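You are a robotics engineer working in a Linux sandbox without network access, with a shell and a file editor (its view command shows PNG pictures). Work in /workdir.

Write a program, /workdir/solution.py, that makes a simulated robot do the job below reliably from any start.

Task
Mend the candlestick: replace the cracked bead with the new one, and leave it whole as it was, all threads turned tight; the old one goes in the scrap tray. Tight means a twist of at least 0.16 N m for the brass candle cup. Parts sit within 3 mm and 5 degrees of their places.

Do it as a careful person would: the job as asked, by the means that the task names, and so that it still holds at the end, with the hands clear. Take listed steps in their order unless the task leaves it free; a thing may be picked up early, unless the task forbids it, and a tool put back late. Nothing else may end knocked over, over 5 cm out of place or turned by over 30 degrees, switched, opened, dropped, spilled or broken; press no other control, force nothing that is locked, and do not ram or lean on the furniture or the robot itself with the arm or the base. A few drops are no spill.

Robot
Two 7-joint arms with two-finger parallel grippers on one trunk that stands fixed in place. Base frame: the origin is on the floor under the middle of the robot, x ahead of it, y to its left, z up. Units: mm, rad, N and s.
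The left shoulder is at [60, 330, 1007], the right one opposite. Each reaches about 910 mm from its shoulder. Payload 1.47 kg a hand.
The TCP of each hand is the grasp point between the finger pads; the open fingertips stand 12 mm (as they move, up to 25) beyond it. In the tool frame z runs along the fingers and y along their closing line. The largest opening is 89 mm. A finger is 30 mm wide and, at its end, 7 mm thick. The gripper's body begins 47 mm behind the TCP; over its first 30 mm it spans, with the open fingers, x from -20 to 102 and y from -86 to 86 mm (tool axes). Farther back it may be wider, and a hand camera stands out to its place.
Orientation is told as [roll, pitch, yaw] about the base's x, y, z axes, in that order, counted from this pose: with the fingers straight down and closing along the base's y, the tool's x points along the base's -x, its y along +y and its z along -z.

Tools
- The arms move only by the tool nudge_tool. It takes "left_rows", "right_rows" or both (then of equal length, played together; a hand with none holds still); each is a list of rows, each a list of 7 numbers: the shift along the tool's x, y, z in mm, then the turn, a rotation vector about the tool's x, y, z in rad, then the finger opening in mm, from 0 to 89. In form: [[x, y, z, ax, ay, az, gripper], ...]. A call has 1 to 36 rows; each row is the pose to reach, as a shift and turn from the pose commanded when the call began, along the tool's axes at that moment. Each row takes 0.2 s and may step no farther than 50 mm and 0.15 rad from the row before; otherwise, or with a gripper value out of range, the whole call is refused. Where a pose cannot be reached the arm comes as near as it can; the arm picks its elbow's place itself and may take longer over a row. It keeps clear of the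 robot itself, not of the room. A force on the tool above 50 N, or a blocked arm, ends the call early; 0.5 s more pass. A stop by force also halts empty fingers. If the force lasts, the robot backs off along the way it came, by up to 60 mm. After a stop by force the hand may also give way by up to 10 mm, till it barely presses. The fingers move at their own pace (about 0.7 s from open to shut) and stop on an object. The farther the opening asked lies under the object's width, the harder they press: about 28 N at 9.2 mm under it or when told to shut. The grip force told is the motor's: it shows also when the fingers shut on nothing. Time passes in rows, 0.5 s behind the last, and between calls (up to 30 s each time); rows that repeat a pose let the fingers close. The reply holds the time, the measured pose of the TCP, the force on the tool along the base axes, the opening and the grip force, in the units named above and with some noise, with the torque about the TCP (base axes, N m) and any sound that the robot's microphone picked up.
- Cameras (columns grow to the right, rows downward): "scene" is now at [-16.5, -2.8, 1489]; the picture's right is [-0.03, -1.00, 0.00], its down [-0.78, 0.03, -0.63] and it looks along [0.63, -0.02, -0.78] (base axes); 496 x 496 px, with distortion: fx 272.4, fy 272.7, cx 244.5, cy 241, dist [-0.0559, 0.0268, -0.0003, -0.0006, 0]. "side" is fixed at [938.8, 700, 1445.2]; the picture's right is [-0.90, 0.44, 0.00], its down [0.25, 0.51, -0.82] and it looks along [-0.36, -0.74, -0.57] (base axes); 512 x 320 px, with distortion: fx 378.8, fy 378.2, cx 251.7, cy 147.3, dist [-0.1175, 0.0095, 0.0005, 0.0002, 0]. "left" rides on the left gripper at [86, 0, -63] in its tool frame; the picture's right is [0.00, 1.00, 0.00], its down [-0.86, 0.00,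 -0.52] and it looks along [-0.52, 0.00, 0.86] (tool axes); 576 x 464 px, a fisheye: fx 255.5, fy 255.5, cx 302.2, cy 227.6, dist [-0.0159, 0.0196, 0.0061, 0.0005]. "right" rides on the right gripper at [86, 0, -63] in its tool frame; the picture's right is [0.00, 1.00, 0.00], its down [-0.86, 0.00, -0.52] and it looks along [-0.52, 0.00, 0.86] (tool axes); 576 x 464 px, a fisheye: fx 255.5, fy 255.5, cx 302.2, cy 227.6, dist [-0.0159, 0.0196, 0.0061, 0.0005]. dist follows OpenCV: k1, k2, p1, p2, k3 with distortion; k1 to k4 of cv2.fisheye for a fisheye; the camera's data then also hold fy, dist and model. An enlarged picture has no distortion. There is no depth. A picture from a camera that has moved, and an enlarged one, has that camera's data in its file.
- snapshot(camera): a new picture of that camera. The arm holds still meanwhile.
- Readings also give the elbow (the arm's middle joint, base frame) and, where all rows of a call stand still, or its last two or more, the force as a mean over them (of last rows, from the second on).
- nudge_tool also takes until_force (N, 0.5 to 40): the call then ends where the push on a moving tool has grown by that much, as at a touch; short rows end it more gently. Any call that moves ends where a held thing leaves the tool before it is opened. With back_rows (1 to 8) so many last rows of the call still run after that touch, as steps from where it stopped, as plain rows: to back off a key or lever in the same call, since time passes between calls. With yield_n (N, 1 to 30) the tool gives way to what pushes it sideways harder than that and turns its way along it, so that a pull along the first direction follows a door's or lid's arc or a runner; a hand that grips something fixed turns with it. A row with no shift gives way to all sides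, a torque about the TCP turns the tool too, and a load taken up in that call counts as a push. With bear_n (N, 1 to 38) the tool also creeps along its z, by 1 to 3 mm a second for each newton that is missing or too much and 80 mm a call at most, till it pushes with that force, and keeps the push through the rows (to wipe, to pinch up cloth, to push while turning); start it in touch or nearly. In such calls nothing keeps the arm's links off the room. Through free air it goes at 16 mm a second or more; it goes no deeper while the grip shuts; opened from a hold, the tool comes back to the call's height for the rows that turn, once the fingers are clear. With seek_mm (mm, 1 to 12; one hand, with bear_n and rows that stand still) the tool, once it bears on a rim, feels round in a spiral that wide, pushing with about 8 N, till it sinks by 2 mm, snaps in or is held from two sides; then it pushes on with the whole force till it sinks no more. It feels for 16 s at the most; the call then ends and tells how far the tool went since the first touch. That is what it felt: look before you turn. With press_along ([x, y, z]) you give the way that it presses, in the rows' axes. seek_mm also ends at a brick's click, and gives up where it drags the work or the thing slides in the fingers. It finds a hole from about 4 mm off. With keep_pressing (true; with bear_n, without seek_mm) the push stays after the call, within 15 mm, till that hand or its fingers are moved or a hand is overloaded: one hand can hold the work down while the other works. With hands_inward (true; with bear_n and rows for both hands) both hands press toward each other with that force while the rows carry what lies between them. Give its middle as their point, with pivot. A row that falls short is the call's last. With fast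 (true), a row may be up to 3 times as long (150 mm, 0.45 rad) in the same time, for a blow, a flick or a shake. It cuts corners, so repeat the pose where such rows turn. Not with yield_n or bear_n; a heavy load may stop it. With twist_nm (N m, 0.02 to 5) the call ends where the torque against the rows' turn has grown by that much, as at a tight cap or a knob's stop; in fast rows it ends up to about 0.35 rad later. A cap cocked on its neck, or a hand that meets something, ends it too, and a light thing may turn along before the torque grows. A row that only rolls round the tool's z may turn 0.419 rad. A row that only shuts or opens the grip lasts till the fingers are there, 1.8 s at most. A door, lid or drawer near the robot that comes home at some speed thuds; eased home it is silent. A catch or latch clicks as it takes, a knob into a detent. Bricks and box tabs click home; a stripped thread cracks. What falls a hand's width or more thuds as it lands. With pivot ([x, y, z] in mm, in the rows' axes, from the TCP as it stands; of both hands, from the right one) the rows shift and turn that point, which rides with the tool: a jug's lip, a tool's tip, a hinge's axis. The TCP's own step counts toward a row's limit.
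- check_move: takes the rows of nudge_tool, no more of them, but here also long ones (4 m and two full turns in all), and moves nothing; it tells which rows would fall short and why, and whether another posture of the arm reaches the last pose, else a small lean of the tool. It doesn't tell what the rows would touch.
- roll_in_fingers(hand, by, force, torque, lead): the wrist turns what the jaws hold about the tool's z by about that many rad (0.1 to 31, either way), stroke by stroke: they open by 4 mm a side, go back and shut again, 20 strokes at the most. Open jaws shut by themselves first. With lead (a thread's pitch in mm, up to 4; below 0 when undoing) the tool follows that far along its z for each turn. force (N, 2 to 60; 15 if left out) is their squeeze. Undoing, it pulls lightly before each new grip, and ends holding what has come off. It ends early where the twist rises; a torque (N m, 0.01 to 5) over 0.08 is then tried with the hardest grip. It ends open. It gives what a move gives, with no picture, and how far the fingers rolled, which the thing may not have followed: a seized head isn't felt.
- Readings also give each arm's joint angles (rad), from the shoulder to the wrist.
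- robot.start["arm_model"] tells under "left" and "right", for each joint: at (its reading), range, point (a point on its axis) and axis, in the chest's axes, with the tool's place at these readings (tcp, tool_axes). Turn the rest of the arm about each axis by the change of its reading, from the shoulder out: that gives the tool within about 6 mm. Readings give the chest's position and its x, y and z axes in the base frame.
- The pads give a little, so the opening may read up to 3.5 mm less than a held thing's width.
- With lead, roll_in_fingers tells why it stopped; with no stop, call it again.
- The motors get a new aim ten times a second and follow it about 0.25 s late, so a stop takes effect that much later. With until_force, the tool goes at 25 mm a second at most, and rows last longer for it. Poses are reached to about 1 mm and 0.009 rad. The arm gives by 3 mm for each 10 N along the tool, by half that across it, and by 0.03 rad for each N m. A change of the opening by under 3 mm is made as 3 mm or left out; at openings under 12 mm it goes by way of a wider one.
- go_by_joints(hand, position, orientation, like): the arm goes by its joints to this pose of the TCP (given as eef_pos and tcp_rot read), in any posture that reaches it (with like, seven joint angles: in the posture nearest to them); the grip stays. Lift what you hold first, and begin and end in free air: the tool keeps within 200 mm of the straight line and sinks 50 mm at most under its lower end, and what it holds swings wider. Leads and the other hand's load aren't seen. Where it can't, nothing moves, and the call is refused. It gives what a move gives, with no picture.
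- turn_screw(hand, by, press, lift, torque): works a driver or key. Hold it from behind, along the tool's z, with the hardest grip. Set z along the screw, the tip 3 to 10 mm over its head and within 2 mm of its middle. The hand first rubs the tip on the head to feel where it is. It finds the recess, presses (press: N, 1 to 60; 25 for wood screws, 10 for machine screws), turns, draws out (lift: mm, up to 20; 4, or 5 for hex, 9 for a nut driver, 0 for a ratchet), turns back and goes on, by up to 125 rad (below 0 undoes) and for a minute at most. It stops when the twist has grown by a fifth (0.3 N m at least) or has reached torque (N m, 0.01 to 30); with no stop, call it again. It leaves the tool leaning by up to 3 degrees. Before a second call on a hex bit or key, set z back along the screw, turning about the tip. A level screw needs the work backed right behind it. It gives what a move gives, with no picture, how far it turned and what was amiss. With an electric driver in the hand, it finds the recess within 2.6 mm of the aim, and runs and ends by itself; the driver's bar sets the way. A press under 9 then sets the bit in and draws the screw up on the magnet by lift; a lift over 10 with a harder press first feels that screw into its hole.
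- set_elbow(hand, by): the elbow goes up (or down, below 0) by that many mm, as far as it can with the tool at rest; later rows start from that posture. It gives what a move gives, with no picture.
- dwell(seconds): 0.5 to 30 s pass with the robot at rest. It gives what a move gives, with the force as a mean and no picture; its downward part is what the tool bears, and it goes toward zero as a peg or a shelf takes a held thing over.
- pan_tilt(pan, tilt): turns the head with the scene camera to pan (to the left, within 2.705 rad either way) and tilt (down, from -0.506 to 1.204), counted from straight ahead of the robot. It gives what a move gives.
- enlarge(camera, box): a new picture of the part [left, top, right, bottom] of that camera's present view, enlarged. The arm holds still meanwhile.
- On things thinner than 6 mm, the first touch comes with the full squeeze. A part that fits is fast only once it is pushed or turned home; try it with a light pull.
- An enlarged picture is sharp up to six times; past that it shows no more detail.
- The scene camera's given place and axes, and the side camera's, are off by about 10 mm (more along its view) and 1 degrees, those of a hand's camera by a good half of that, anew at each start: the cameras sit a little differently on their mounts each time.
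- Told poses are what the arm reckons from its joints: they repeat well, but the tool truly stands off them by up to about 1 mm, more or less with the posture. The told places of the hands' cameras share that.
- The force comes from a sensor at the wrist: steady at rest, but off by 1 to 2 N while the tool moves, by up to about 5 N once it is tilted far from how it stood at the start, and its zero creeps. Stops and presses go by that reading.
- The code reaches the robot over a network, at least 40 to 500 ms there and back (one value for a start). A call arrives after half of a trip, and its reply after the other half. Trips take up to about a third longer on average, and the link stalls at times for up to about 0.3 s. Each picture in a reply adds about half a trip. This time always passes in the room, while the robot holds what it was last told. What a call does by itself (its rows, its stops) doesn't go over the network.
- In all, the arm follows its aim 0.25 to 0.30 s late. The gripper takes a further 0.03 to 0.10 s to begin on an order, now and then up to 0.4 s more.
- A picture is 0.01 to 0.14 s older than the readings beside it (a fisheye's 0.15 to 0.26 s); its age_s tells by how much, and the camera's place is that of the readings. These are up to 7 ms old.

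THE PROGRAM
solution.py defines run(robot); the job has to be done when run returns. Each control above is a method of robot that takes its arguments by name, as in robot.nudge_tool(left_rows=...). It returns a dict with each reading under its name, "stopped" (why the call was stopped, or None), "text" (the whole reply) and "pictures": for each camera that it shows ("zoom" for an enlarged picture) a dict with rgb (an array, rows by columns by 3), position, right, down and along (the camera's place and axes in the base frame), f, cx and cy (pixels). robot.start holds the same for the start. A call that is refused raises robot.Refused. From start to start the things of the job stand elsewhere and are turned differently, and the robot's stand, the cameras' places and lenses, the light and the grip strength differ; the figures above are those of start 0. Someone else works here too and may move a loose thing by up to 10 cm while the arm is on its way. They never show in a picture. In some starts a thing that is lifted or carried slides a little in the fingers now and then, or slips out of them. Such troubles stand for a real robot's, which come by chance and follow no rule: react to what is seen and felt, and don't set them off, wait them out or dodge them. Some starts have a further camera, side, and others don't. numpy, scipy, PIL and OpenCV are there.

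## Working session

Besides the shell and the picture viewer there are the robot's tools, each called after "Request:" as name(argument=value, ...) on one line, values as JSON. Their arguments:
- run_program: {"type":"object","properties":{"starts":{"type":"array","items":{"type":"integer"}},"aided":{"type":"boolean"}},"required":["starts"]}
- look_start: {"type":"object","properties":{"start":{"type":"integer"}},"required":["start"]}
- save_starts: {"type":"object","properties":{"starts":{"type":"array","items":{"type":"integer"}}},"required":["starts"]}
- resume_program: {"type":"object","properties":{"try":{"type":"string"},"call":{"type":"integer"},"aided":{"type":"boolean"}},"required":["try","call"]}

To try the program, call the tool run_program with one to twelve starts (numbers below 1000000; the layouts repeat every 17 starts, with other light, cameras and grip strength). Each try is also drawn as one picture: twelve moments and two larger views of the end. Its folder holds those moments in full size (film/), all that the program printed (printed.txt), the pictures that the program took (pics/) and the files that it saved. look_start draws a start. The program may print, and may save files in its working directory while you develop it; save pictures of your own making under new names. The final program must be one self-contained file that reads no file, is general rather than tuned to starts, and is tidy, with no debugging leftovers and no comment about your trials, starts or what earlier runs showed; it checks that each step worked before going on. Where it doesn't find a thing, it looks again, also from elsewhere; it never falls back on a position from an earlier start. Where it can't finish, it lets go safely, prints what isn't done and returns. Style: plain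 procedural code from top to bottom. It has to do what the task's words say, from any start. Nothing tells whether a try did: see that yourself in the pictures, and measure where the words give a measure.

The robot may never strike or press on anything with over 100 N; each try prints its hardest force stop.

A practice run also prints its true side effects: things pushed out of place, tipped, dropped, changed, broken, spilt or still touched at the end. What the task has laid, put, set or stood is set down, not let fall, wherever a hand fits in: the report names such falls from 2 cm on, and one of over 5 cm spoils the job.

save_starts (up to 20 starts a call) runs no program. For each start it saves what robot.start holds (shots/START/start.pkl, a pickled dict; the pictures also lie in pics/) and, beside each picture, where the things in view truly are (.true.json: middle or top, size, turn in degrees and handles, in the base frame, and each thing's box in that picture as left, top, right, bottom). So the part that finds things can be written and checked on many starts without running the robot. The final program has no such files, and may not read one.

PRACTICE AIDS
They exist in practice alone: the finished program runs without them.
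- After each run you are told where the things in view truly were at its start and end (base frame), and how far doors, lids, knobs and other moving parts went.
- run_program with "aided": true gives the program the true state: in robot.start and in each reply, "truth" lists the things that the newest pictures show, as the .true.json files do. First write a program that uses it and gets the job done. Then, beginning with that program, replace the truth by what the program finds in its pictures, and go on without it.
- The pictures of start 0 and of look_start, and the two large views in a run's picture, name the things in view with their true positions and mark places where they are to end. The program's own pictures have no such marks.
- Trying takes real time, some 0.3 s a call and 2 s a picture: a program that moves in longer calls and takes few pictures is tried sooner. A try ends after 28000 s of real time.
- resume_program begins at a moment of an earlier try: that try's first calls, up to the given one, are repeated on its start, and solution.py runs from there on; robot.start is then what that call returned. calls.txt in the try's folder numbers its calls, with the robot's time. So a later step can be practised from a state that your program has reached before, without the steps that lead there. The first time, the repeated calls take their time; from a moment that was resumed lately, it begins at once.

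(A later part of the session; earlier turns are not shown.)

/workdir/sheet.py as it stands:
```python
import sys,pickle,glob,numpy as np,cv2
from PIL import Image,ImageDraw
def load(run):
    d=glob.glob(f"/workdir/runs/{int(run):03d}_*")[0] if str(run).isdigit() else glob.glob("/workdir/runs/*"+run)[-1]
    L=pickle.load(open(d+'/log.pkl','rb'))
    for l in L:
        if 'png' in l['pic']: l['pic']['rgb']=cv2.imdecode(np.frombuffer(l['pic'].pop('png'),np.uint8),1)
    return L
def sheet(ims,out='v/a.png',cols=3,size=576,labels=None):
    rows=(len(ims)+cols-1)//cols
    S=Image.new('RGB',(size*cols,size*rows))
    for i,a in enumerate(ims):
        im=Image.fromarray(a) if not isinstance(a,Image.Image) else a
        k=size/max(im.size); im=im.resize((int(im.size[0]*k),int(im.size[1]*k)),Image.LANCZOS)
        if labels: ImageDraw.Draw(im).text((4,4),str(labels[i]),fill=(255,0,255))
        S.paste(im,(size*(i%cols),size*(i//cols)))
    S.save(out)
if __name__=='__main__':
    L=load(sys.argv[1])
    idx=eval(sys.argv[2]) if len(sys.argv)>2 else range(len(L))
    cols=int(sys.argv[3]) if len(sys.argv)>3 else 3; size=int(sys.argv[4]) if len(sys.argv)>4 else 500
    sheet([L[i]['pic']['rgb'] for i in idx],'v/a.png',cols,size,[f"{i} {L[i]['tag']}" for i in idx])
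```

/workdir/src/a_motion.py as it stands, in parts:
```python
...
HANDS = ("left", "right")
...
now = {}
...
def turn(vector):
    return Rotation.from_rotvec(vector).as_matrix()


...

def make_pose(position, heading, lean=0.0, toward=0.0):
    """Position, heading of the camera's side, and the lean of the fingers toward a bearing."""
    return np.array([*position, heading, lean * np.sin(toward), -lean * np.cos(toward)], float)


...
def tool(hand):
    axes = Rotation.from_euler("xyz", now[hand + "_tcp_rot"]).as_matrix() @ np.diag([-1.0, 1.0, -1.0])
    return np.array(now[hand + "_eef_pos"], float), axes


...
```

View /workdir/v/a.png

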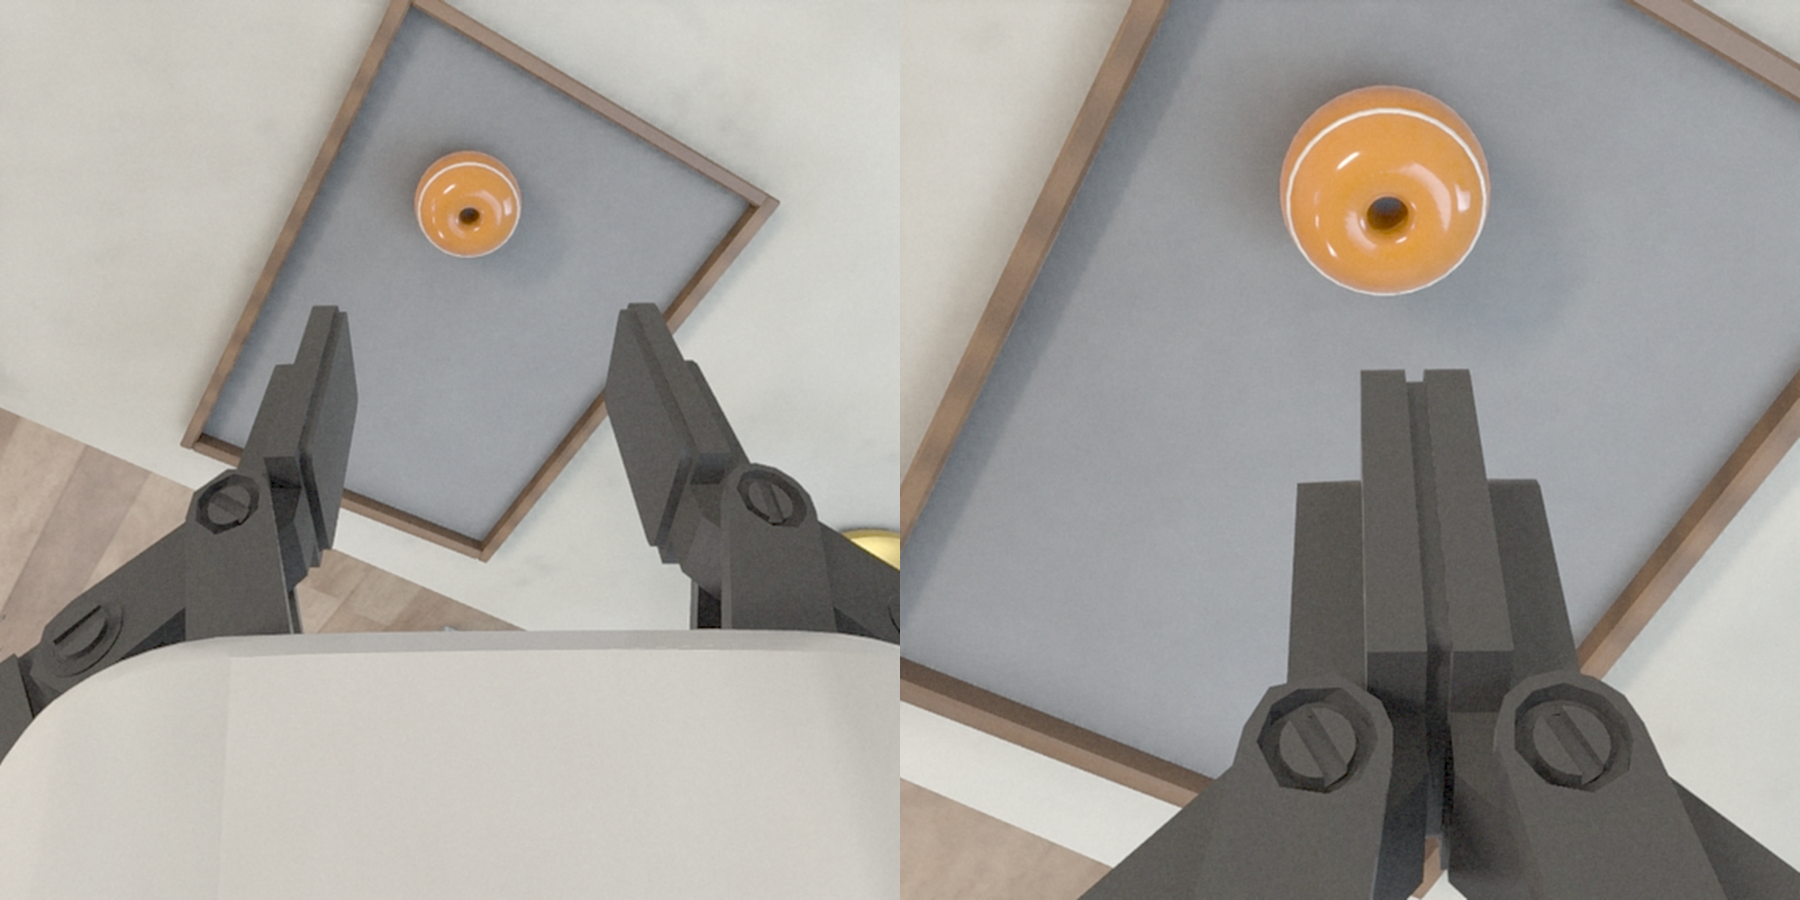

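```bash
cd /workdir && cat > src/b_fit.py <<'E'


# ---------------------------------------------------------------- fitting outlines to pictures

def project(view, points):
    x, y, z = np.moveaxis((np.asarray(points, float) - view["position"]) @ view["axes"], -1, 0)
    radius = np.hypot(x, y) + 1e-9
    if view.get("model") == "fisheye":
        angle = np.arctan2(radius, z)
        scale = angle * np.polyval([*view["dist"][3::-1], 1], angle ** 2) / radius
    else:
        scale = 1 / np.maximum(z, 1e-3)
        if "dist" in view:
            scale = scale * np.polyval([view["dist"][1], view["dist"][0], 1], np.minimum(radius * scale, 1.5) ** 2)
    return np.stack([view["cx"] + view["f"] * x * scale, view["cy"] + view["f"] * y * scale], -1)


def sample(image, pixels):
    """The image's values at these pixel places; zero outside it."""
    flat = np.clip(pixels.reshape(-1, 2), -9, 9999).astype(np.float32)
    flat = np.vstack([flat, np.zeros((-len(flat) % 1024, 2), np.float32)]).reshape(-1, 1024, 2)
    values = cv2.remap(image, flat, None, cv2.INTER_LINEAR).reshape(-1, *image.shape[2:])
    return values[:pixels.size // 2].reshape(*pixels.shape[:-1], *image.shape[2:])


def inside(view, pixels, margin=3):
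    return np.all((pixels > margin) & (pixels < np.array(view["rgb"].shape[1::-1]) - margin), -1)


def circles(profile, count=72):
    angles = np.arange(count) * 2 * np.pi / count
    return np.concatenate([np.c_[r * np.cos(angles), r * np.sin(angles), np.full(count, h)] for r, h in profile])


def normals_of(tangents):
    return tangents[:, ::-1] * [1, -1] / (np.linalg.norm(tangents, axis=1, keepdims=True) + 1e-9)


def turned_outline(shape, view, origin, axes):
    """Visible outline points, with their normals in the picture, of a stack of convex turned bodies."""
    points, normals, covers = [], [], []
    for profile, solid in shape[::-1]:
        cloud = origin + circles(profile) @ axes.T
        pixels = project(view, cloud).astype(np.float32)
        order = cv2.convexHull(pixels, returnPoints=False).ravel()
        loop = np.r_[order, order[0]]
        length = np.r_[0, np.cumsum(np.linalg.norm(np.diff(pixels[loop], axis=0), axis=1))]
        stations = np.linspace(0, length[-1], int(np.clip(length[-1] / 9, 24, 90)), endpoint=False)
        ring = np.stack([np.interp(stations, length, cloud[loop, k]) for k in range(3)], 1)
        seen = project(view, ring)
        shown = inside(view, seen)
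        for cover in covers:
            shown &= np.array([cv2.pointPolygonTest(cover, tuple(map(float, pixel)), True) < -3 for pixel in seen])
        points.append(ring[shown])
        normals.append(normals_of(np.roll(seen, -1, 0) - np.roll(seen, 1, 0))[shown])
        if solid:
            covers.append(pixels[order])
    return np.concatenate(points), np.concatenate(normals)


def straight_outline(segments, view, origin, axes):
    ends = origin + segments @ axes.T
    shares = [np.linspace(0.1, 0.9, int(4 + np.linalg.norm(b - a) / 2))[:, None] for a, b in ends]
    points = np.concatenate([a + share * (b - a) for share, (a, b) in zip(shares, ends)])
    normals = np.repeat(normals_of(np.diff(project(view, ends), axis=1)[:, 0]), [len(share) for share in shares], 0)
    shown = inside(view, project(view, points))
    return points[shown], normals[shown]


def slopes(view, blur):
    """Colour gradients along the columns and the rows, scaled to that blur."""
    key = round(max(blur, 0.8), 1)
    if key not in view.setdefault("slopes", {}):
        image = cv2.GaussianBlur(np.sqrt(view["rgb"].astype(np.float32) / 255), (0, 0), key)
        view["slopes"][key] = [cv2.Sobel(image, -1, *order) * (key * 2.5 / 8) for order in ((1, 0), (0, 1))]
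    return view["slopes"][key]


def edge_strength(view, blur, pixels, normals):
    across, down = (sample(image, pixels) for image in slopes(view, blur))
    square = np.linalg.norm(across * normals[..., :1] + down * normals[..., 1:], axis=-1)
    askew = np.linalg.norm(across * normals[..., 1:] - down * normals[..., :1], axis=-1)
    return np.maximum(square - askew, 0)


def pixels_per_mm(view, point):
    return view["f"] / ((point - view["position"]) @ view["axes"][:, 2])


def search_edges(views, outline, origin, axes, shifts, step):
    """The shift of the body, out of those given, that lays its outline best on the pictures' edges."""
    score = np.zeros(len(shifts))
    for view in views:
        points, normals = outline(view, origin, axes)
        stride = max(1, len(points) // 120)
        pixels = project(view, points[::stride] + shifts[:, None])
        strength = edge_strength(view, 0.5 * step * pixels_per_mm(view, origin), pixels, normals[::stride])
        score += np.sum(strength / (strength + 0.08), 1) / max(pixels.shape[1], 1)
    return origin + shifts[np.argmax(score)]


def nearest_edges(view, points, normals, span):
    """How far along its normal, in pixels, the best edge lies from each outline point, and its strength."""
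    offsets = np.linspace(-span, span, 25)
    pixels = project(view, points)[:, None] + offsets[:, None] * normals[:, None]
    strength = edge_strength(view, span / 8, pixels, normals[:, None])
    best = 1 + np.argmax((strength * np.exp(-(offsets / span) ** 2))[:, 1:-1], 1)
    before, peak, after = (strength[np.arange(len(best)), best + k] for k in (-1, 0, 1))
    fine = np.clip(0.5 * (after - before) / np.maximum(2 * peak - before - after, 1e-6), -1, 1)
    return offsets[best] + fine * (offsets[1] - offsets[0]), peak * (peak >= np.maximum(before, after))


def fit_edges(views, outline, origin, axes, spread, spans=(3, 3, 2, 2, 1.3, 1.3, 0.9, 0.9)):
    """Moves a body until its outline lies on the edges. Spread: how free its three shifts and three turns are.

    Returns its origin, its axes and the share of the outline that has met an edge.
    """
    moved = np.zeros(6)
    stiffness = np.diag(1 / np.maximum(spread, 1e-6) ** 2)
    for span in spans:
        matrix, vector, met = stiffness.copy(), -stiffness @ moved, []
        for view in views:
            points, normals = outline(view, origin, axes)
            if len(points) < 10:
                return origin, axes, 0.0
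            scale = pixels_per_mm(view, origin)
            offset, strength = nearest_edges(view, points, normals, max(span * scale, 2.5))
            offset /= scale
            motions = [*np.eye(3), *(np.cross(axis, points - origin) for axis in np.eye(3))]
            pixels = project(view, points)
            effect = np.stack([np.sum((project(view, points + 1e-3 * motion) - pixels) * normals, 1)
                               for motion in motions], 1) / (1e-3 * scale)
            weight = strength / (strength + 0.05) / (1 + (offset / (0.3 * span)) ** 2) ** 2 / 0.5 ** 2
            matrix += effect.T @ (effect * weight[:, None])
            vector += effect.T @ (offset * weight)
            met.append(np.mean((np.abs(offset) < max(0.5, 1 / scale)) & (strength > 0.025)))
        change = np.linalg.solve(matrix, vector)
        moved += change
        origin, axes = origin + change[:3], turn(change[3:]) @ axes
    return origin, axes, min(met)


def grid(spans, step):
    ticks = [np.arange(-round(span / step), round(span / step) + 1) * step for span in spans]
    return np.stack(np.meshgrid(*ticks, indexing="ij"), -1).reshape(-1, len(spans))
E
cat > vlib.py <<'E'
import numpy as np,cv2,glob,pickle
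from functools import partial
from sheet import *
exec(open('/workdir/src/a_motion.py').read()); exec(open('/workdir/src/b_fit.py').read())
AL=np.array([-0.5179,0,0.8555]); DN=np.array([-0.8555,0,-0.5179]); AL/=np.linalg.norm(AL); DN/=np.linalg.norm(DN)
NOM=(np.array([86.,0,-63]),np.c_[[0,1,0],DN,AL])
def toolof(l):
    now.update(l['S']); return tool(l['hand'])
def viewof(l,m=NOM,frame='base'):
    v=dict(l['pic'])
    if l['hand'] not in HANDS:
        v['axes']=np.c_[v['right'],v['down'],v['along']]; return v
    p,R=toolof(l) if frame=='base' else (np.zeros(3),np.eye(3))
    v['position']=p+R@m[0]; v['axes']=R@m[1]; return v
def draw(v,pts,col=(255,0,255),im=None,k=2):
    if im is None: im=cv2.resize(v['rgb'],None,fx=k,fy=k,interpolation=cv2.INTER_CUBIC)
    for u in project(v,pts): cv2.circle(im,tuple(np.round(((u+0.5)*k-0.5)*16).astype(int).tolist()),24,col,-1,cv2.LINE_AA,4)
    return im
def ball(r,h,z0=0,n=9):
    zs=np.linspace(-h/2,h/2,n); return [(np.sqrt(r*r-z*z),z0+h/2+z) for z in zs]
E
cat > t1.py <<'E'
from vlib import *
STICK=[([(46,0),(46,4)],True),([(26,161.5),(26,170)],True),([(26,170)],False),([(12.8,168),(14.2,197),(14.2,199)],None),([(14.2,199)],False),([(9.8,199)],False)]
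STICK=[([(46,0),(46,4)],True),(ball(23,34,26),True),(ball(21,31,69),True),(ball(19,29,100),True),([(26,161.5),(26,170)],True),([(14.2,199)],True),([(9.8,199)],False)]
ims=[]
for run in ('016_start8','017_start17','017_start18'):
    L=load(run)
    for l in [l for l in L if 'stick' in l['tag']][:2]:
        v=viewof(l); o=l['world']['stick']; ol=partial(turned_outline,STICK)
        sh=grid((12,12,24),2.)@v['axes'].T
        o2=search_edges([v],ol,o,np.eye(3),sh,2.)
        o3,A,q=fit_edges([v],ol,o2,np.eye(3),np.array([20,20,20,.02,.02,0]))
        print(run,((o2-o)@v['axes']).round(1),((o3-o)@v['axes']).round(1),Rotation.from_matrix(A).as_rotvec().round(4),q)
        ims.append(draw(v,ol(v,o3,A)[0]))
sheet(ims,'v/a.png',3,640)
E
time python3 t1.py
```

```text
016_start8 [-2. -2. 12.] [-1.5 -1.5 10.2] [-0.0012 -0.0022 -0.    ] 0.2571428571428571
016_start8 [-2. -2. 10.] [-1.6 -1.7  9.6] [-0.0018  0.0009  0.    ] 0.29959514170040485
017_start17 [ 6.  0. 20.] [ 6.3  0.8 18.6] [-0.0075 -0.0027 -0.    ] 0.29535864978902954
017_start17 [ 6.  0. 22.] [ 5.8  0.9 19.2] [ 0.0002  0.008  -0.    ] 0.23529411764705882
017_start18 [-6.  2. 14.] [-5.2  2.7 13. ] [-0.0036 -0.0049 -0.    ] 0.30864197530864196
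017_start18 [-4.  4. 10.] [-4.2  4.8  8.2] [-0.0024  0.007   0.    ] 0.2749003984063745
real	0m2.799s
user	0m2.793s
sys	0m0.216s
```

View /workdir/v/a.png

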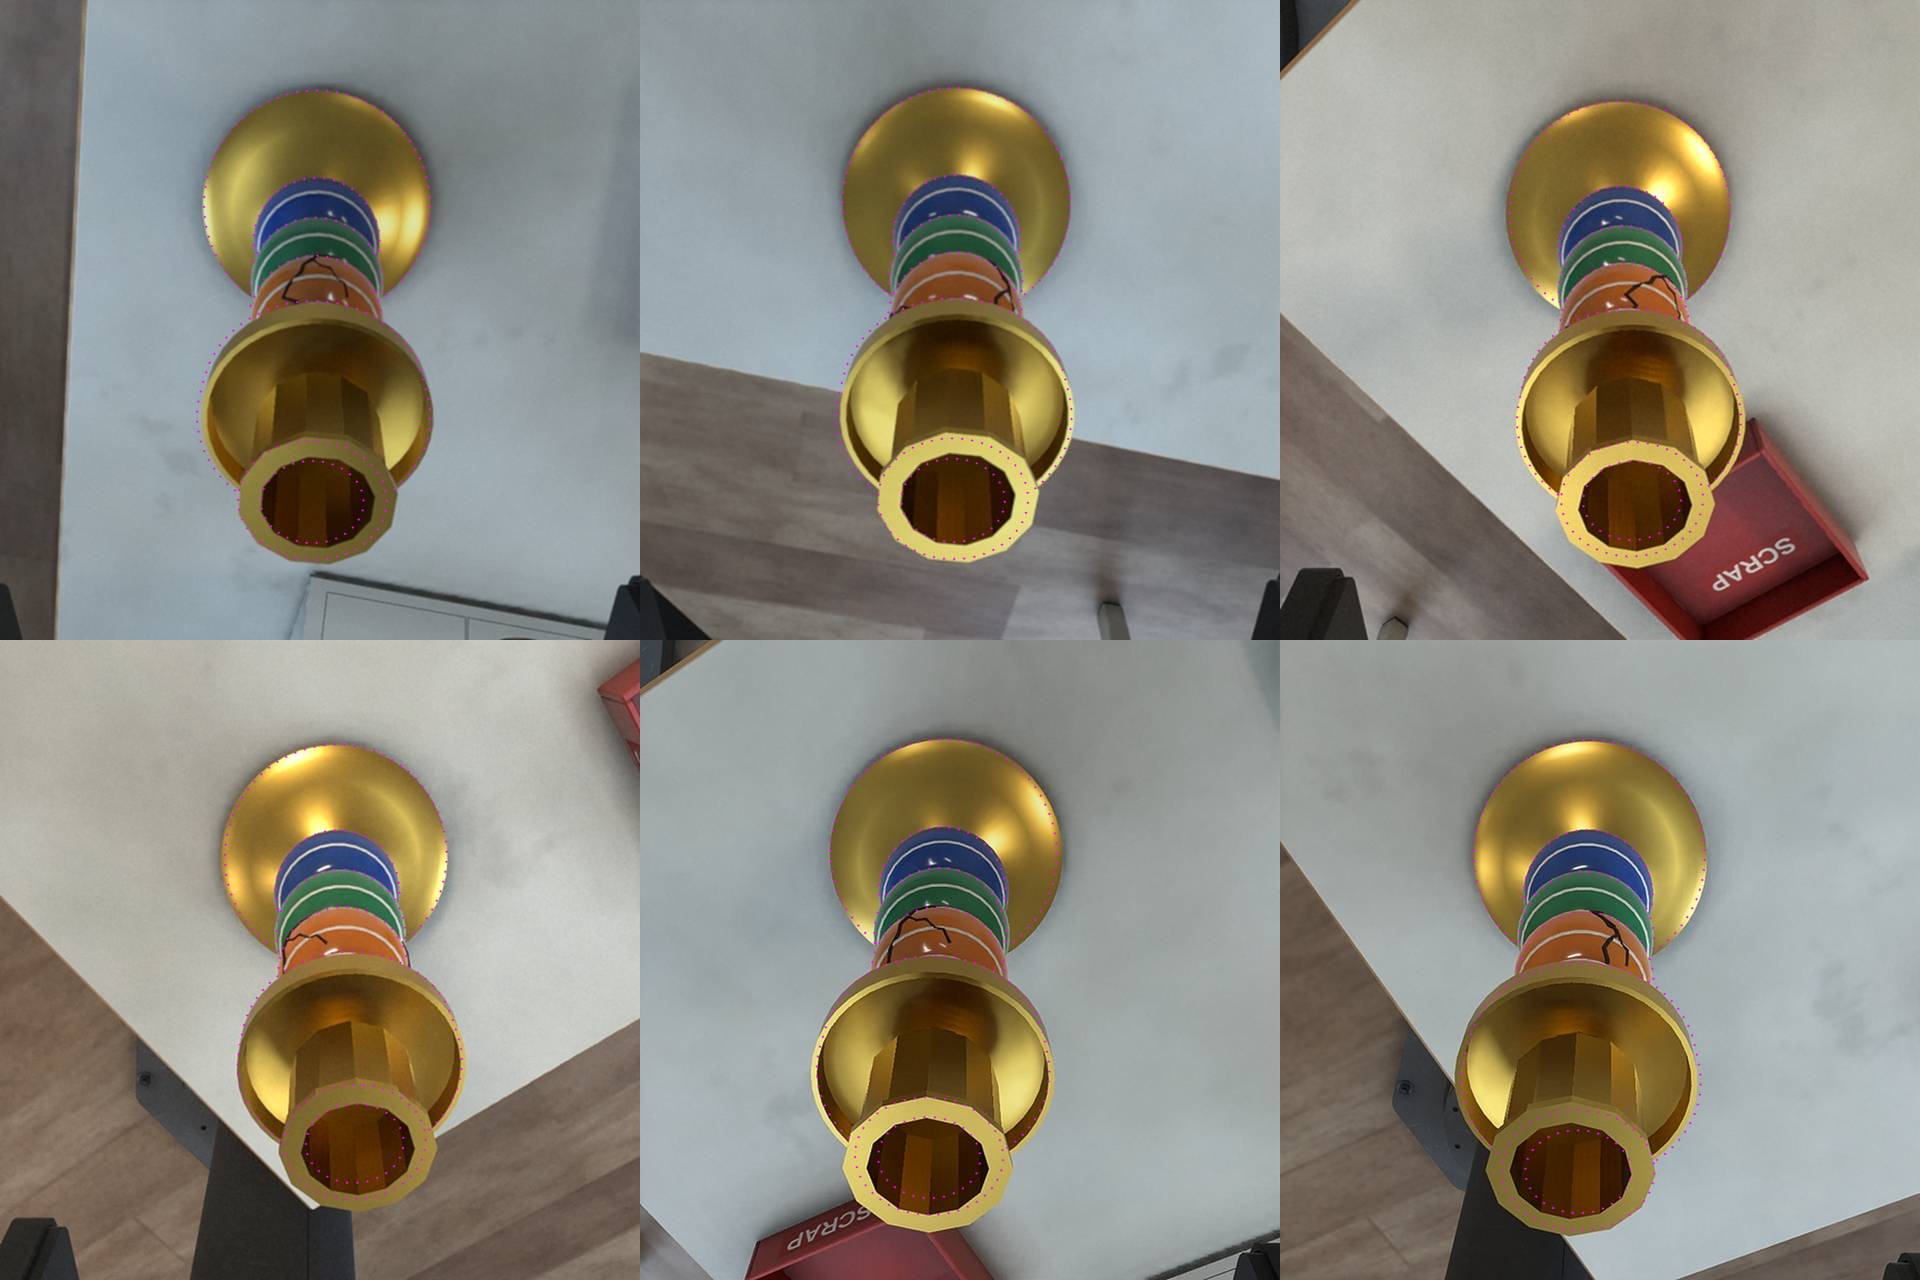

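```bash
cd /workdir && cat > ba.py <<'E'
from vlib import *
RUNS=['016_start8','017_start17','017_start18','017_start20','017_start26','017_start21','017_start22']
# global: foot r, foot h, pan r, pan top, pan bottom, lip r, bore r, fscale
G=np.array([46,2,26,170,161.5,14.2,10.2,1.0]); GS=np.array([.05,3,.5,3,3,.05,1,1e-5])
import sys
if len(sys.argv)>1: GS[7]=0.05
D=[]
def shape(G,P):
    return [([(G[0],0),(G[0],G[1])],np.zeros(2)),([(G[2],G[4]),(G[2],G[3])],P[9:11]),([(G[5],199)],P[11:13]),([(G[6],199)],P[11:13])]
def mnt(P): return (NOM[0]+P[:3],turn(P[3:6])@NOM[1])
for run in RUNS:
    L=[l for l in load(run) if 'stick' in l['tag']]; o=L[0]['world']['stick']; sh=[]
    for l in L:
        v=viewof(l); ol=partial(turned_outline,[([(14.2,0)],False),([(10.2,0)],False)]); c=o+[0,0,199]
        o2=search_edges([v],ol,c,np.eye(3),grid((10,10,26),1.)@v['axes'].T,1.)
        o3,A,q=fit_edges([v],ol,o2,np.eye(3),np.array([20,20,20,0,0,0]),(1,1,1,1))
        sh.append(toolof(l)[1].T@(c-o3))
    P=np.zeros(13); P[:3]=np.median(sh,0); P[6:9]=o
    D.append(dict(L=L,P=P,P0=P.copy(),V=[viewof(l) for l in L],T=[toolof(l) for l in L])); print(run,np.round(sh,1).tolist())
def view(d,i,G,P):
    v=d['V'][i]; m=mnt(P); p,R=d['T'][i]
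    return dict(v,position=p+R@m[0],axes=R@m[1],f=v['f']*G[7])
def pts(G,P,ids):
    out=[]
    for (prof,off),(ang,t) in zip(shape(G,P),ids):
        h=prof[0][1]+(prof[-1][1]-prof[0][1])*t; r=prof[0][0]
        out.append(P[6:9]+np.c_[off[0]+r*np.cos(ang),off[1]+r*np.sin(ang),h])
    return np.concatenate(out)
n=len(G)+13*len(D)
for it,span in enumerate([2.5,2.5,2,1.5,1.5,1,1,1,.8,.8,.8]):
    H=np.zeros((n,n)); b=np.zeros(n); res=[]
    H[range(8),range(8)]=1/GS**2; b[:8]=(np.array([46,2,26,170,161.5,14.2,10.2,1.0])-G)/GS**2
    for k,d in enumerate(D):
        P=d['P']; ix=np.r_[0:8,8+13*k:8+13*k+13]
        S=np.array([20,20,20,.02,.02,.02,5,5,.01,1,1,.3,.3]); H[ix[8:],ix[8:]]+=1/S**2; P0=np.zeros(13); P0[6:9]=d['P0'][6:9]; b[ix[8:]]+=(P0-P)/S**2
        for i in range(4):
            d['V'][i].setdefault('slopes',{}); v=view(d,i,G,P); ids=[]; N=[]
            sh=shape(G,P); cov=[(ball(23.5,34,26),True),(ball(21.5,31,69),True),(ball(19.5,29,100),True),(sh[1][0],True),([(15,199)],True)]
            for j,(prof,off) in enumerate(sh):
                o=P[6:9]+[*off,0]; cv=[cov,cov[-1:],[],[]][j]
                a,nn=turned_outline([(prof,False)]+cv,v,o,np.eye(3)); m=len(turned_outline(cv,v,o,np.eye(3))[0]) if cv else 0
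                a=a[m:]-o; N.append(nn[m:]); ids.append((np.arctan2(a[:,1],a[:,0]),(a[:,2]-prof[0][1])/(prof[-1][1]-prof[0][1]+1e-9)))
            N=np.concatenate(N); X=pts(G,P,ids); u=project(v,X); sc=pixels_per_mm(v,P[6:9]+[0,0,170])
            off,st=nearest_edges(v,X,N,span*sc); J=[]
            for j in range(21):
                e=np.zeros(21); e[j]=1e-4; G2=G+e[:8]; P2=P+e[8:]
                J.append(np.sum((project(view(d,i,G2,P2),pts(G2,P2,ids))-u)*N,1)/1e-4)
            J=np.array(J).T; w=st/(st+.05)/(1+(off/sc/(.4*span))**2)**2/4
            H[np.ix_(ix,ix)]+=J.T@(J*w[:,None]); b[ix]+=J.T@(w*off); res.append(np.median(np.abs(off)))
            d.setdefault('draw',{})[i]=(v,X)
    x=np.linalg.solve(H,b); G=G+x[:8]
    for k,d in enumerate(D): d['P']=d['P']+x[8+13*k:21+13*k]
    print(it,G.round(3),np.mean(res).round(2))
np.set_printoptions(suppress=True,linewidth=200)
for r,d in zip(RUNS,D): P=d['P']; print(r,d['L'][0]['hand'],P[:3].round(2),(P[3:6]*1000).round(1),(P[6:9]-d['P0'][6:9]).round(2),P[9:].round(2))
pickle.dump({r:(d['L'][0]['hand'],mnt(d['P']),d['P'][6:9]) for r,d in zip(RUNS,D)},open('ba.pkl','wb'))
sheet([draw(*D[k]['draw'][i]) for k,i in((0,0),(2,3))],'v/a.png',2,800)
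E
python3 ba.py f | tail -8; python3 ba.py
```

```text
10 [ 46.008   2.381  24.697 170.523 155.28   14.24   10.22    0.978] 0.69
016_start8 right [-3.27  0.48 -2.43] [-4.  11.8  1.7] [0.03 0.38 0.  ] [-0.06  0.17  0.08  0.  ]
017_start17 left [-1.14 -6.65 -3.43] [-2.6 13.9  2.8] [-0.39  0.33  0.  ] [ 0.09  0.16 -0.02 -0.03]
017_start18 left [-4.33  5.52  4.49] [ 5.2 22.4 -3.1] [-0.42 -0.06  0.  ] [ 0.11  0.03 -0.08 -0.03]
017_start20 right [-5.08 -4.71  1.63] [-0.8 27.7 -0.9] [-0.4 -0.1 -0. ] [-0.05  0.05  0.03  0.06]
017_start26 right [-4.81  3.42 16.03] [-14.4  19.9  -1.1] [1.14 0.35 0.  ] [-0.51  0.21 -0.32  0.11]
017_start21 right [1.68 5.66 0.28] [-3.1 17.8 -2.7] [0.47 0.01 0.  ] [-0.03  0.04 -0.14  0.06]
017_start22 left [-10.67   2.59  16.78] [-8.3  9.  10.1] [-0.85  0.34 -0.  ] [ 0.84  0.37  0.19 -0.05]
016_start8 [[-1.0, 0.5, -3.3], [-1.8, 0.8, -2.9], [-0.9, 1.2, -3.1], [-0.5, 0.6, -3.5]]
017_start17 [[0.9, -6.0, -3.8], [1.7, -6.1, -4.2], [1.5, -7.0, -3.9], [0.9, -7.0, -3.9]]
017_start18 [[-1.5, 5.6, 4.9], [-0.9, 5.2, 5.0], [-1.2, 4.8, 4.9], [-2.0, 5.1, 4.9]]
017_start20 [[-1.9, -4.2, 2.4], [-1.5, -4.2, 2.8], [-1.6, -4.6, 3.0], [-1.8, -4.9, 2.9]]
017_start26 [[-1.8, 4.0, 16.2], [-2.9, 4.4, 16.0], [-2.9, 5.4, 16.2], [-2.2, 5.6, 17.1]]
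017_start21 [[4.7, 5.8, 0.2], [4.3, 6.0, -0.1], [4.3, 6.4, 0.1], [4.7, 6.5, -0.2]]
017_start22 [[-9.5, 2.8, 16.0], [-8.6, 3.2, 16.0], [-8.6, 2.1, 16.0], [-9.7, 2.1, 16.0]]
0 [ 45.945   1.879  24.794 170.91  157.335  14.287  10.189   1.   ] 3.54
1 [ 45.942   1.072  24.538 170.65  155.549  14.332  10.228   1.   ] 1.99
2 [ 45.968   0.342  24.529 170.297 154.966  14.326  10.235   1.   ] 1.34
3 [4.59820e+01 1.09000e-01 2.45400e+01 1.70162e+02 1.54803e+02 1.43040e+01
 1.02290e+01 1.00000e+00] 1.04
4 [4.59820e+01 1.25000e-01 2.45560e+01 1.70007e+02 1.54584e+02 1.43070e+01
 1.02350e+01 1.00000e+00] 0.96
5 [4.59900e+01 1.90000e-02 2.45720e+01 1.69999e+02 1.54573e+02 1.42780e+01
 1.02260e+01 1.00000e+00] 0.83
6 [4.59910e+01 1.30000e-02 2.46000e+01 1.69970e+02 1.54613e+02 1.42730e+01
 1.02290e+01 1.00000e+00] 0.82
7 [4.59920e+01 6.40000e-02 2.46230e+01 1.69946e+02 1.54634e+02 1.42710e+01
 1.02300e+01 1.00000e+00] 0.82
8 [4.59920e+01 1.40000e-01 2.46450e+01 1.69965e+02 1.54708e+02 1.42590e+01
 1.02350e+01 1.00000e+00] 0.75
9 [4.59940e+01 1.48000e-01 2.46670e+01 1.69965e+02 1.54746e+02 1.42550e+01
 1.02390e+01 1.00000e+00] 0.74
10 [ 45.994   0.172  24.692 169.958 154.789  14.255  10.242   1.   ] 0.74
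016_start8 right [-1.83  0.49 -6.21] [-4.1 17.   1.9] [0.04 0.37 0.  ] [-0.11  0.39  0.06  0.02]
017_start17 left [ 0.25 -6.62 -6.92] [-2.  18.1  2.7] [-0.4   0.36 -0.  ] [ 0.1   0.15 -0.01 -0.09]
017_start18 left [-2.23  5.27  1.96] [ 1.7 18.4 -1.8] [-0.48 -0.06  0.  ] [ 0.31  0.09 -0.04 -0.03]
017_start20 right [-2.8  -4.79 -0.3 ] [-1.1 20.  -1.2] [-0.42 -0.02 -0.  ] [-0.03  0.12  0.03 -0.01]
017_start26 right [-3.48  3.53 12.68] [-14.   25.1  -0.1] [ 1.15  0.31 -0.  ] [-0.65  0.37 -0.33  0.14]
017_start21 right [ 3.1   5.69 -3.46] [-2.7 23.1 -2.9] [ 0.48 -0.01  0.  ] [-0.03 -0.05 -0.14  0.1 ]
017_start22 left [-9.51  2.63 13.58] [-8.2 14.8 10.5] [-0.84  0.32 -0.  ] [ 0.8   0.43  0.17 -0.01]
```

View /workdir/v/a.png

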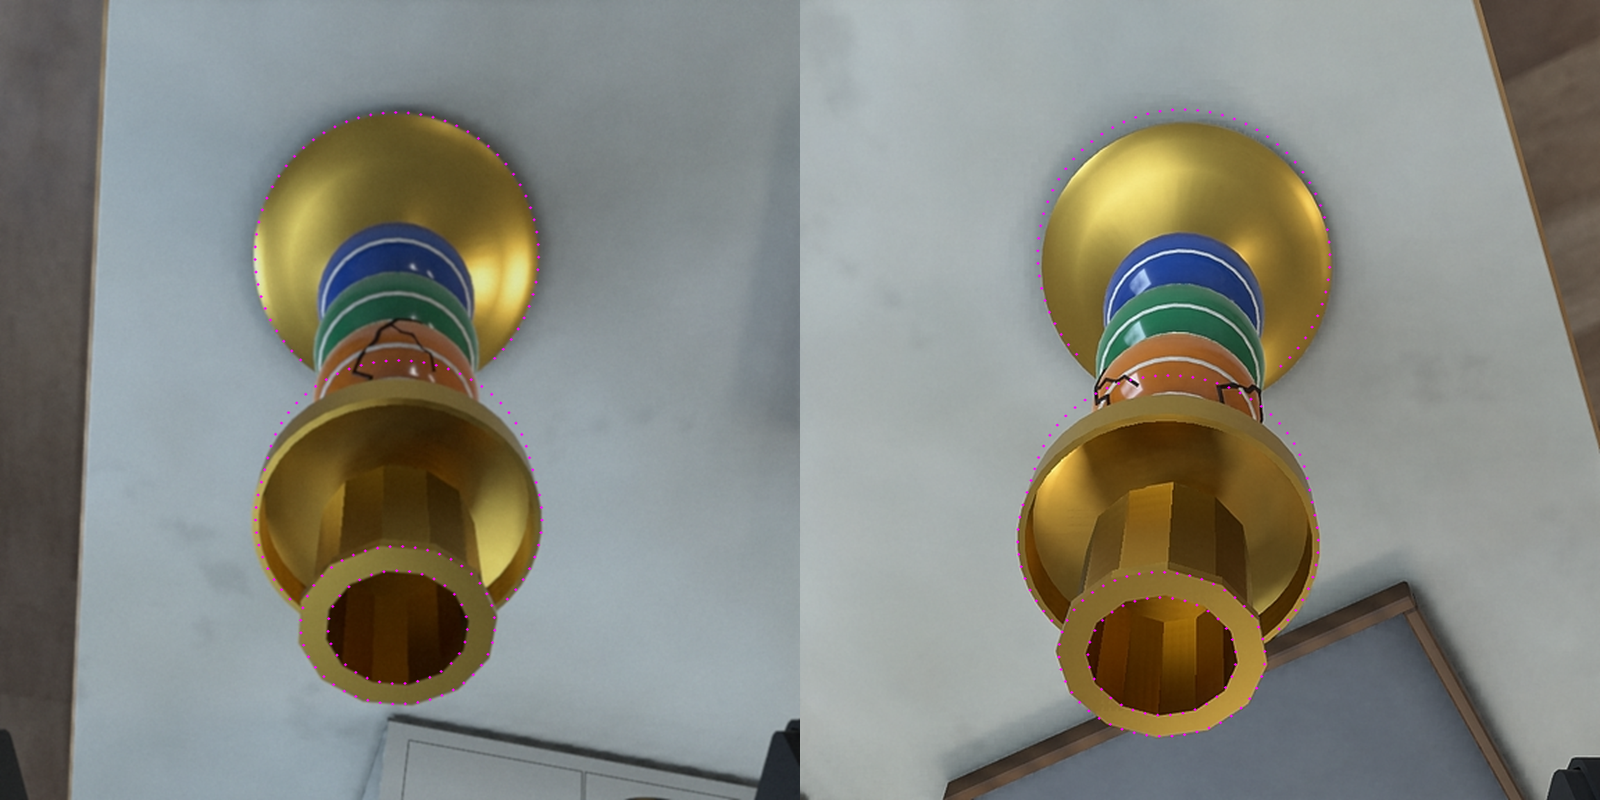

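```bash
cd /workdir && sed -i 's/46,2,26,170,161.5,14.2,10.2,1.0/46,2,26,170,162,14.66,10.55,1.0/g; s/GS=np.array(\[.05,3,.5,3,3,.05,1,1e-5\])/GS=np.array([.05,1,.05,.5,.2,.1,1,1e-5])/; s/(14.2,0)/(14.66,0)/; s/(10.2,0)/(10.55,0)/; s/\[2.5,2.5,2,1.5,1.5,1,1,1,.8,.8,.8\]/[3,3,2.5,2.5,2,2,1.5,1.5,1,1,1,.8,.8,.8]/' ba.py && sed -i '1a np.set_printoptions(suppress=True,linewidth=200)' ba.py && python3 ba.py f | tail -8; python3 ba.py | tail -9
```

```text
13 [ 46.028   3.115  25.925 167.511 161.997  14.963  10.752   1.008] 0.5
016_start8 right [  3.83   0.47 -10.9 ] [-4.1  4.   2. ] [0.06 0.37 0.  ] [0.08 0.11 0.06 0.02]
017_start17 left [  5.2   -7.31 -13.85] [-4.6 18.3  2.5] [-0.47  0.48 -0.  ] [ 0.02 -0.02  0.08 -0.14]
017_start18 left [ 2.37  6.11 -4.77] [ 8.  21.1 -3.3] [-0.39 -0.14 -0.  ] [-0.1   0.06 -0.12  0.04]
017_start20 right [ 2.08 -5.04 -6.86] [-1.7 19.7 -0.6] [-0.39 -0.02 -0.  ] [ 0.04 -0.07 -0.02 -0.02]
017_start26 right [2.01 3.67 8.82] [-13.3  11.3  -1. ] [ 1.16  0.35 -0.  ] [-0.24  0.09 -0.3   0.15]
017_start21 right [ 9.66  6.1  -8.29] [-1.8  7.4 -2.8] [ 0.49 -0.03  0.  ] [-0.09  0.13 -0.16  0.09]
017_start22 left [-4.35  3.23  9.59] [-7.8  1.9 16.1] [-0.87  0.31 -0.  ] [ 0.15  0.03  0.18 -0.01]
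12 [ 46.05    3.735  25.912 167.57  162.093  14.973  10.75    1.   ] 0.51
13 [ 46.049   3.758  25.913 167.641 162.082  14.965  10.75    1.   ] 0.51
016_start8 right [ 3.41  0.46 -9.64] [-4.2  2.1  2. ] [0.09 0.37 0.  ] [0.05 0.11 0.03 0.02]
017_start17 left [  4.77  -7.33 -12.56] [-4.6 16.3  2.1] [-0.48  0.48 -0.  ] [ 0.06 -0.02  0.1  -0.14]
017_start18 left [ 1.98  6.04 -3.56] [ 8.  19.2 -3.9] [-0.39 -0.14 -0.  ] [-0.11  0.06 -0.13  0.04]
017_start20 right [ 1.73 -5.03 -5.66] [-1.7 17.6 -0.7] [-0.38 -0.02 -0.  ] [ 0.05 -0.08 -0.02 -0.01]
017_start26 right [1.65 3.64 9.89] [-13.4   9.4  -1.2] [ 1.15  0.37 -0.  ] [-0.24  0.06 -0.31  0.14]
017_start21 right [ 9.2   6.14 -6.98] [-1.8  5.4 -2.1] [0.47 0.01 0.  ] [-0.09  0.08 -0.13  0.08]
017_start22 left [-4.71  3.18 10.67] [-7.8 -0.1 15.4] [-0.86  0.31 -0.  ] [ 0.15  0.02  0.18 -0.  ]
```

```bash
cd /workdir && cat > fb.py <<'E'
from vlib import *
np.set_printoptions(suppress=True,linewidth=200)
BA=pickle.load(open('ba.pkl','rb'))
# A, T, B, T2, step, pad dz, Ap, Z60, Z0, inner
F0=np.array([15,7.3,15,14,15,1,14,20,24.5,0.])
def segs(F,w,k):
    A,T,B,T2,st,pd,Ap,Z60,Z0,inn=F; Z=(Z60,Z0)[k]; y=w/2
    S=[[[A,y+2.5,Z],[A,y+6.5,Z]],[[A,y+T,Z],[A,y+T,Z-12]],[[B,y+10,Z-st],[B,y+13.5,Z-st]],[[B,y+T2,Z-st],[B,y+T2,Z-st-16]]]
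    if k==0: S+=[[[11,y+inn,Z-pd],[-11,y+inn,Z-pd]],[[-Ap,y+inn,Z-pd-3],[-Ap,y+inn,Z-pd-34]]]
    S=np.array(S); return np.concatenate([S,S*[1,-1,1]])
if __name__=='__main__':
    ims=[]
    for run in ('017_start17','017_start18'):
        h,m,_=BA[run]
        for l in [l for l in load(run) if 'fing' in l['tag'] and l['hand']==h][-2:]:
            v=viewof(l,m,'tool'); w=l['S'][h+'_width']; print(w)
            im=draw(v,straight_outline(segs(F0,w,int(w<5)),v,np.zeros(3),np.eye(3))[0])
            ims.append(im[250:900,200:950])
    sheet(ims,'v/a.png',2,800)
E
python3 fb.py
```

```text
59.6
0.0
59.7
0.0
```

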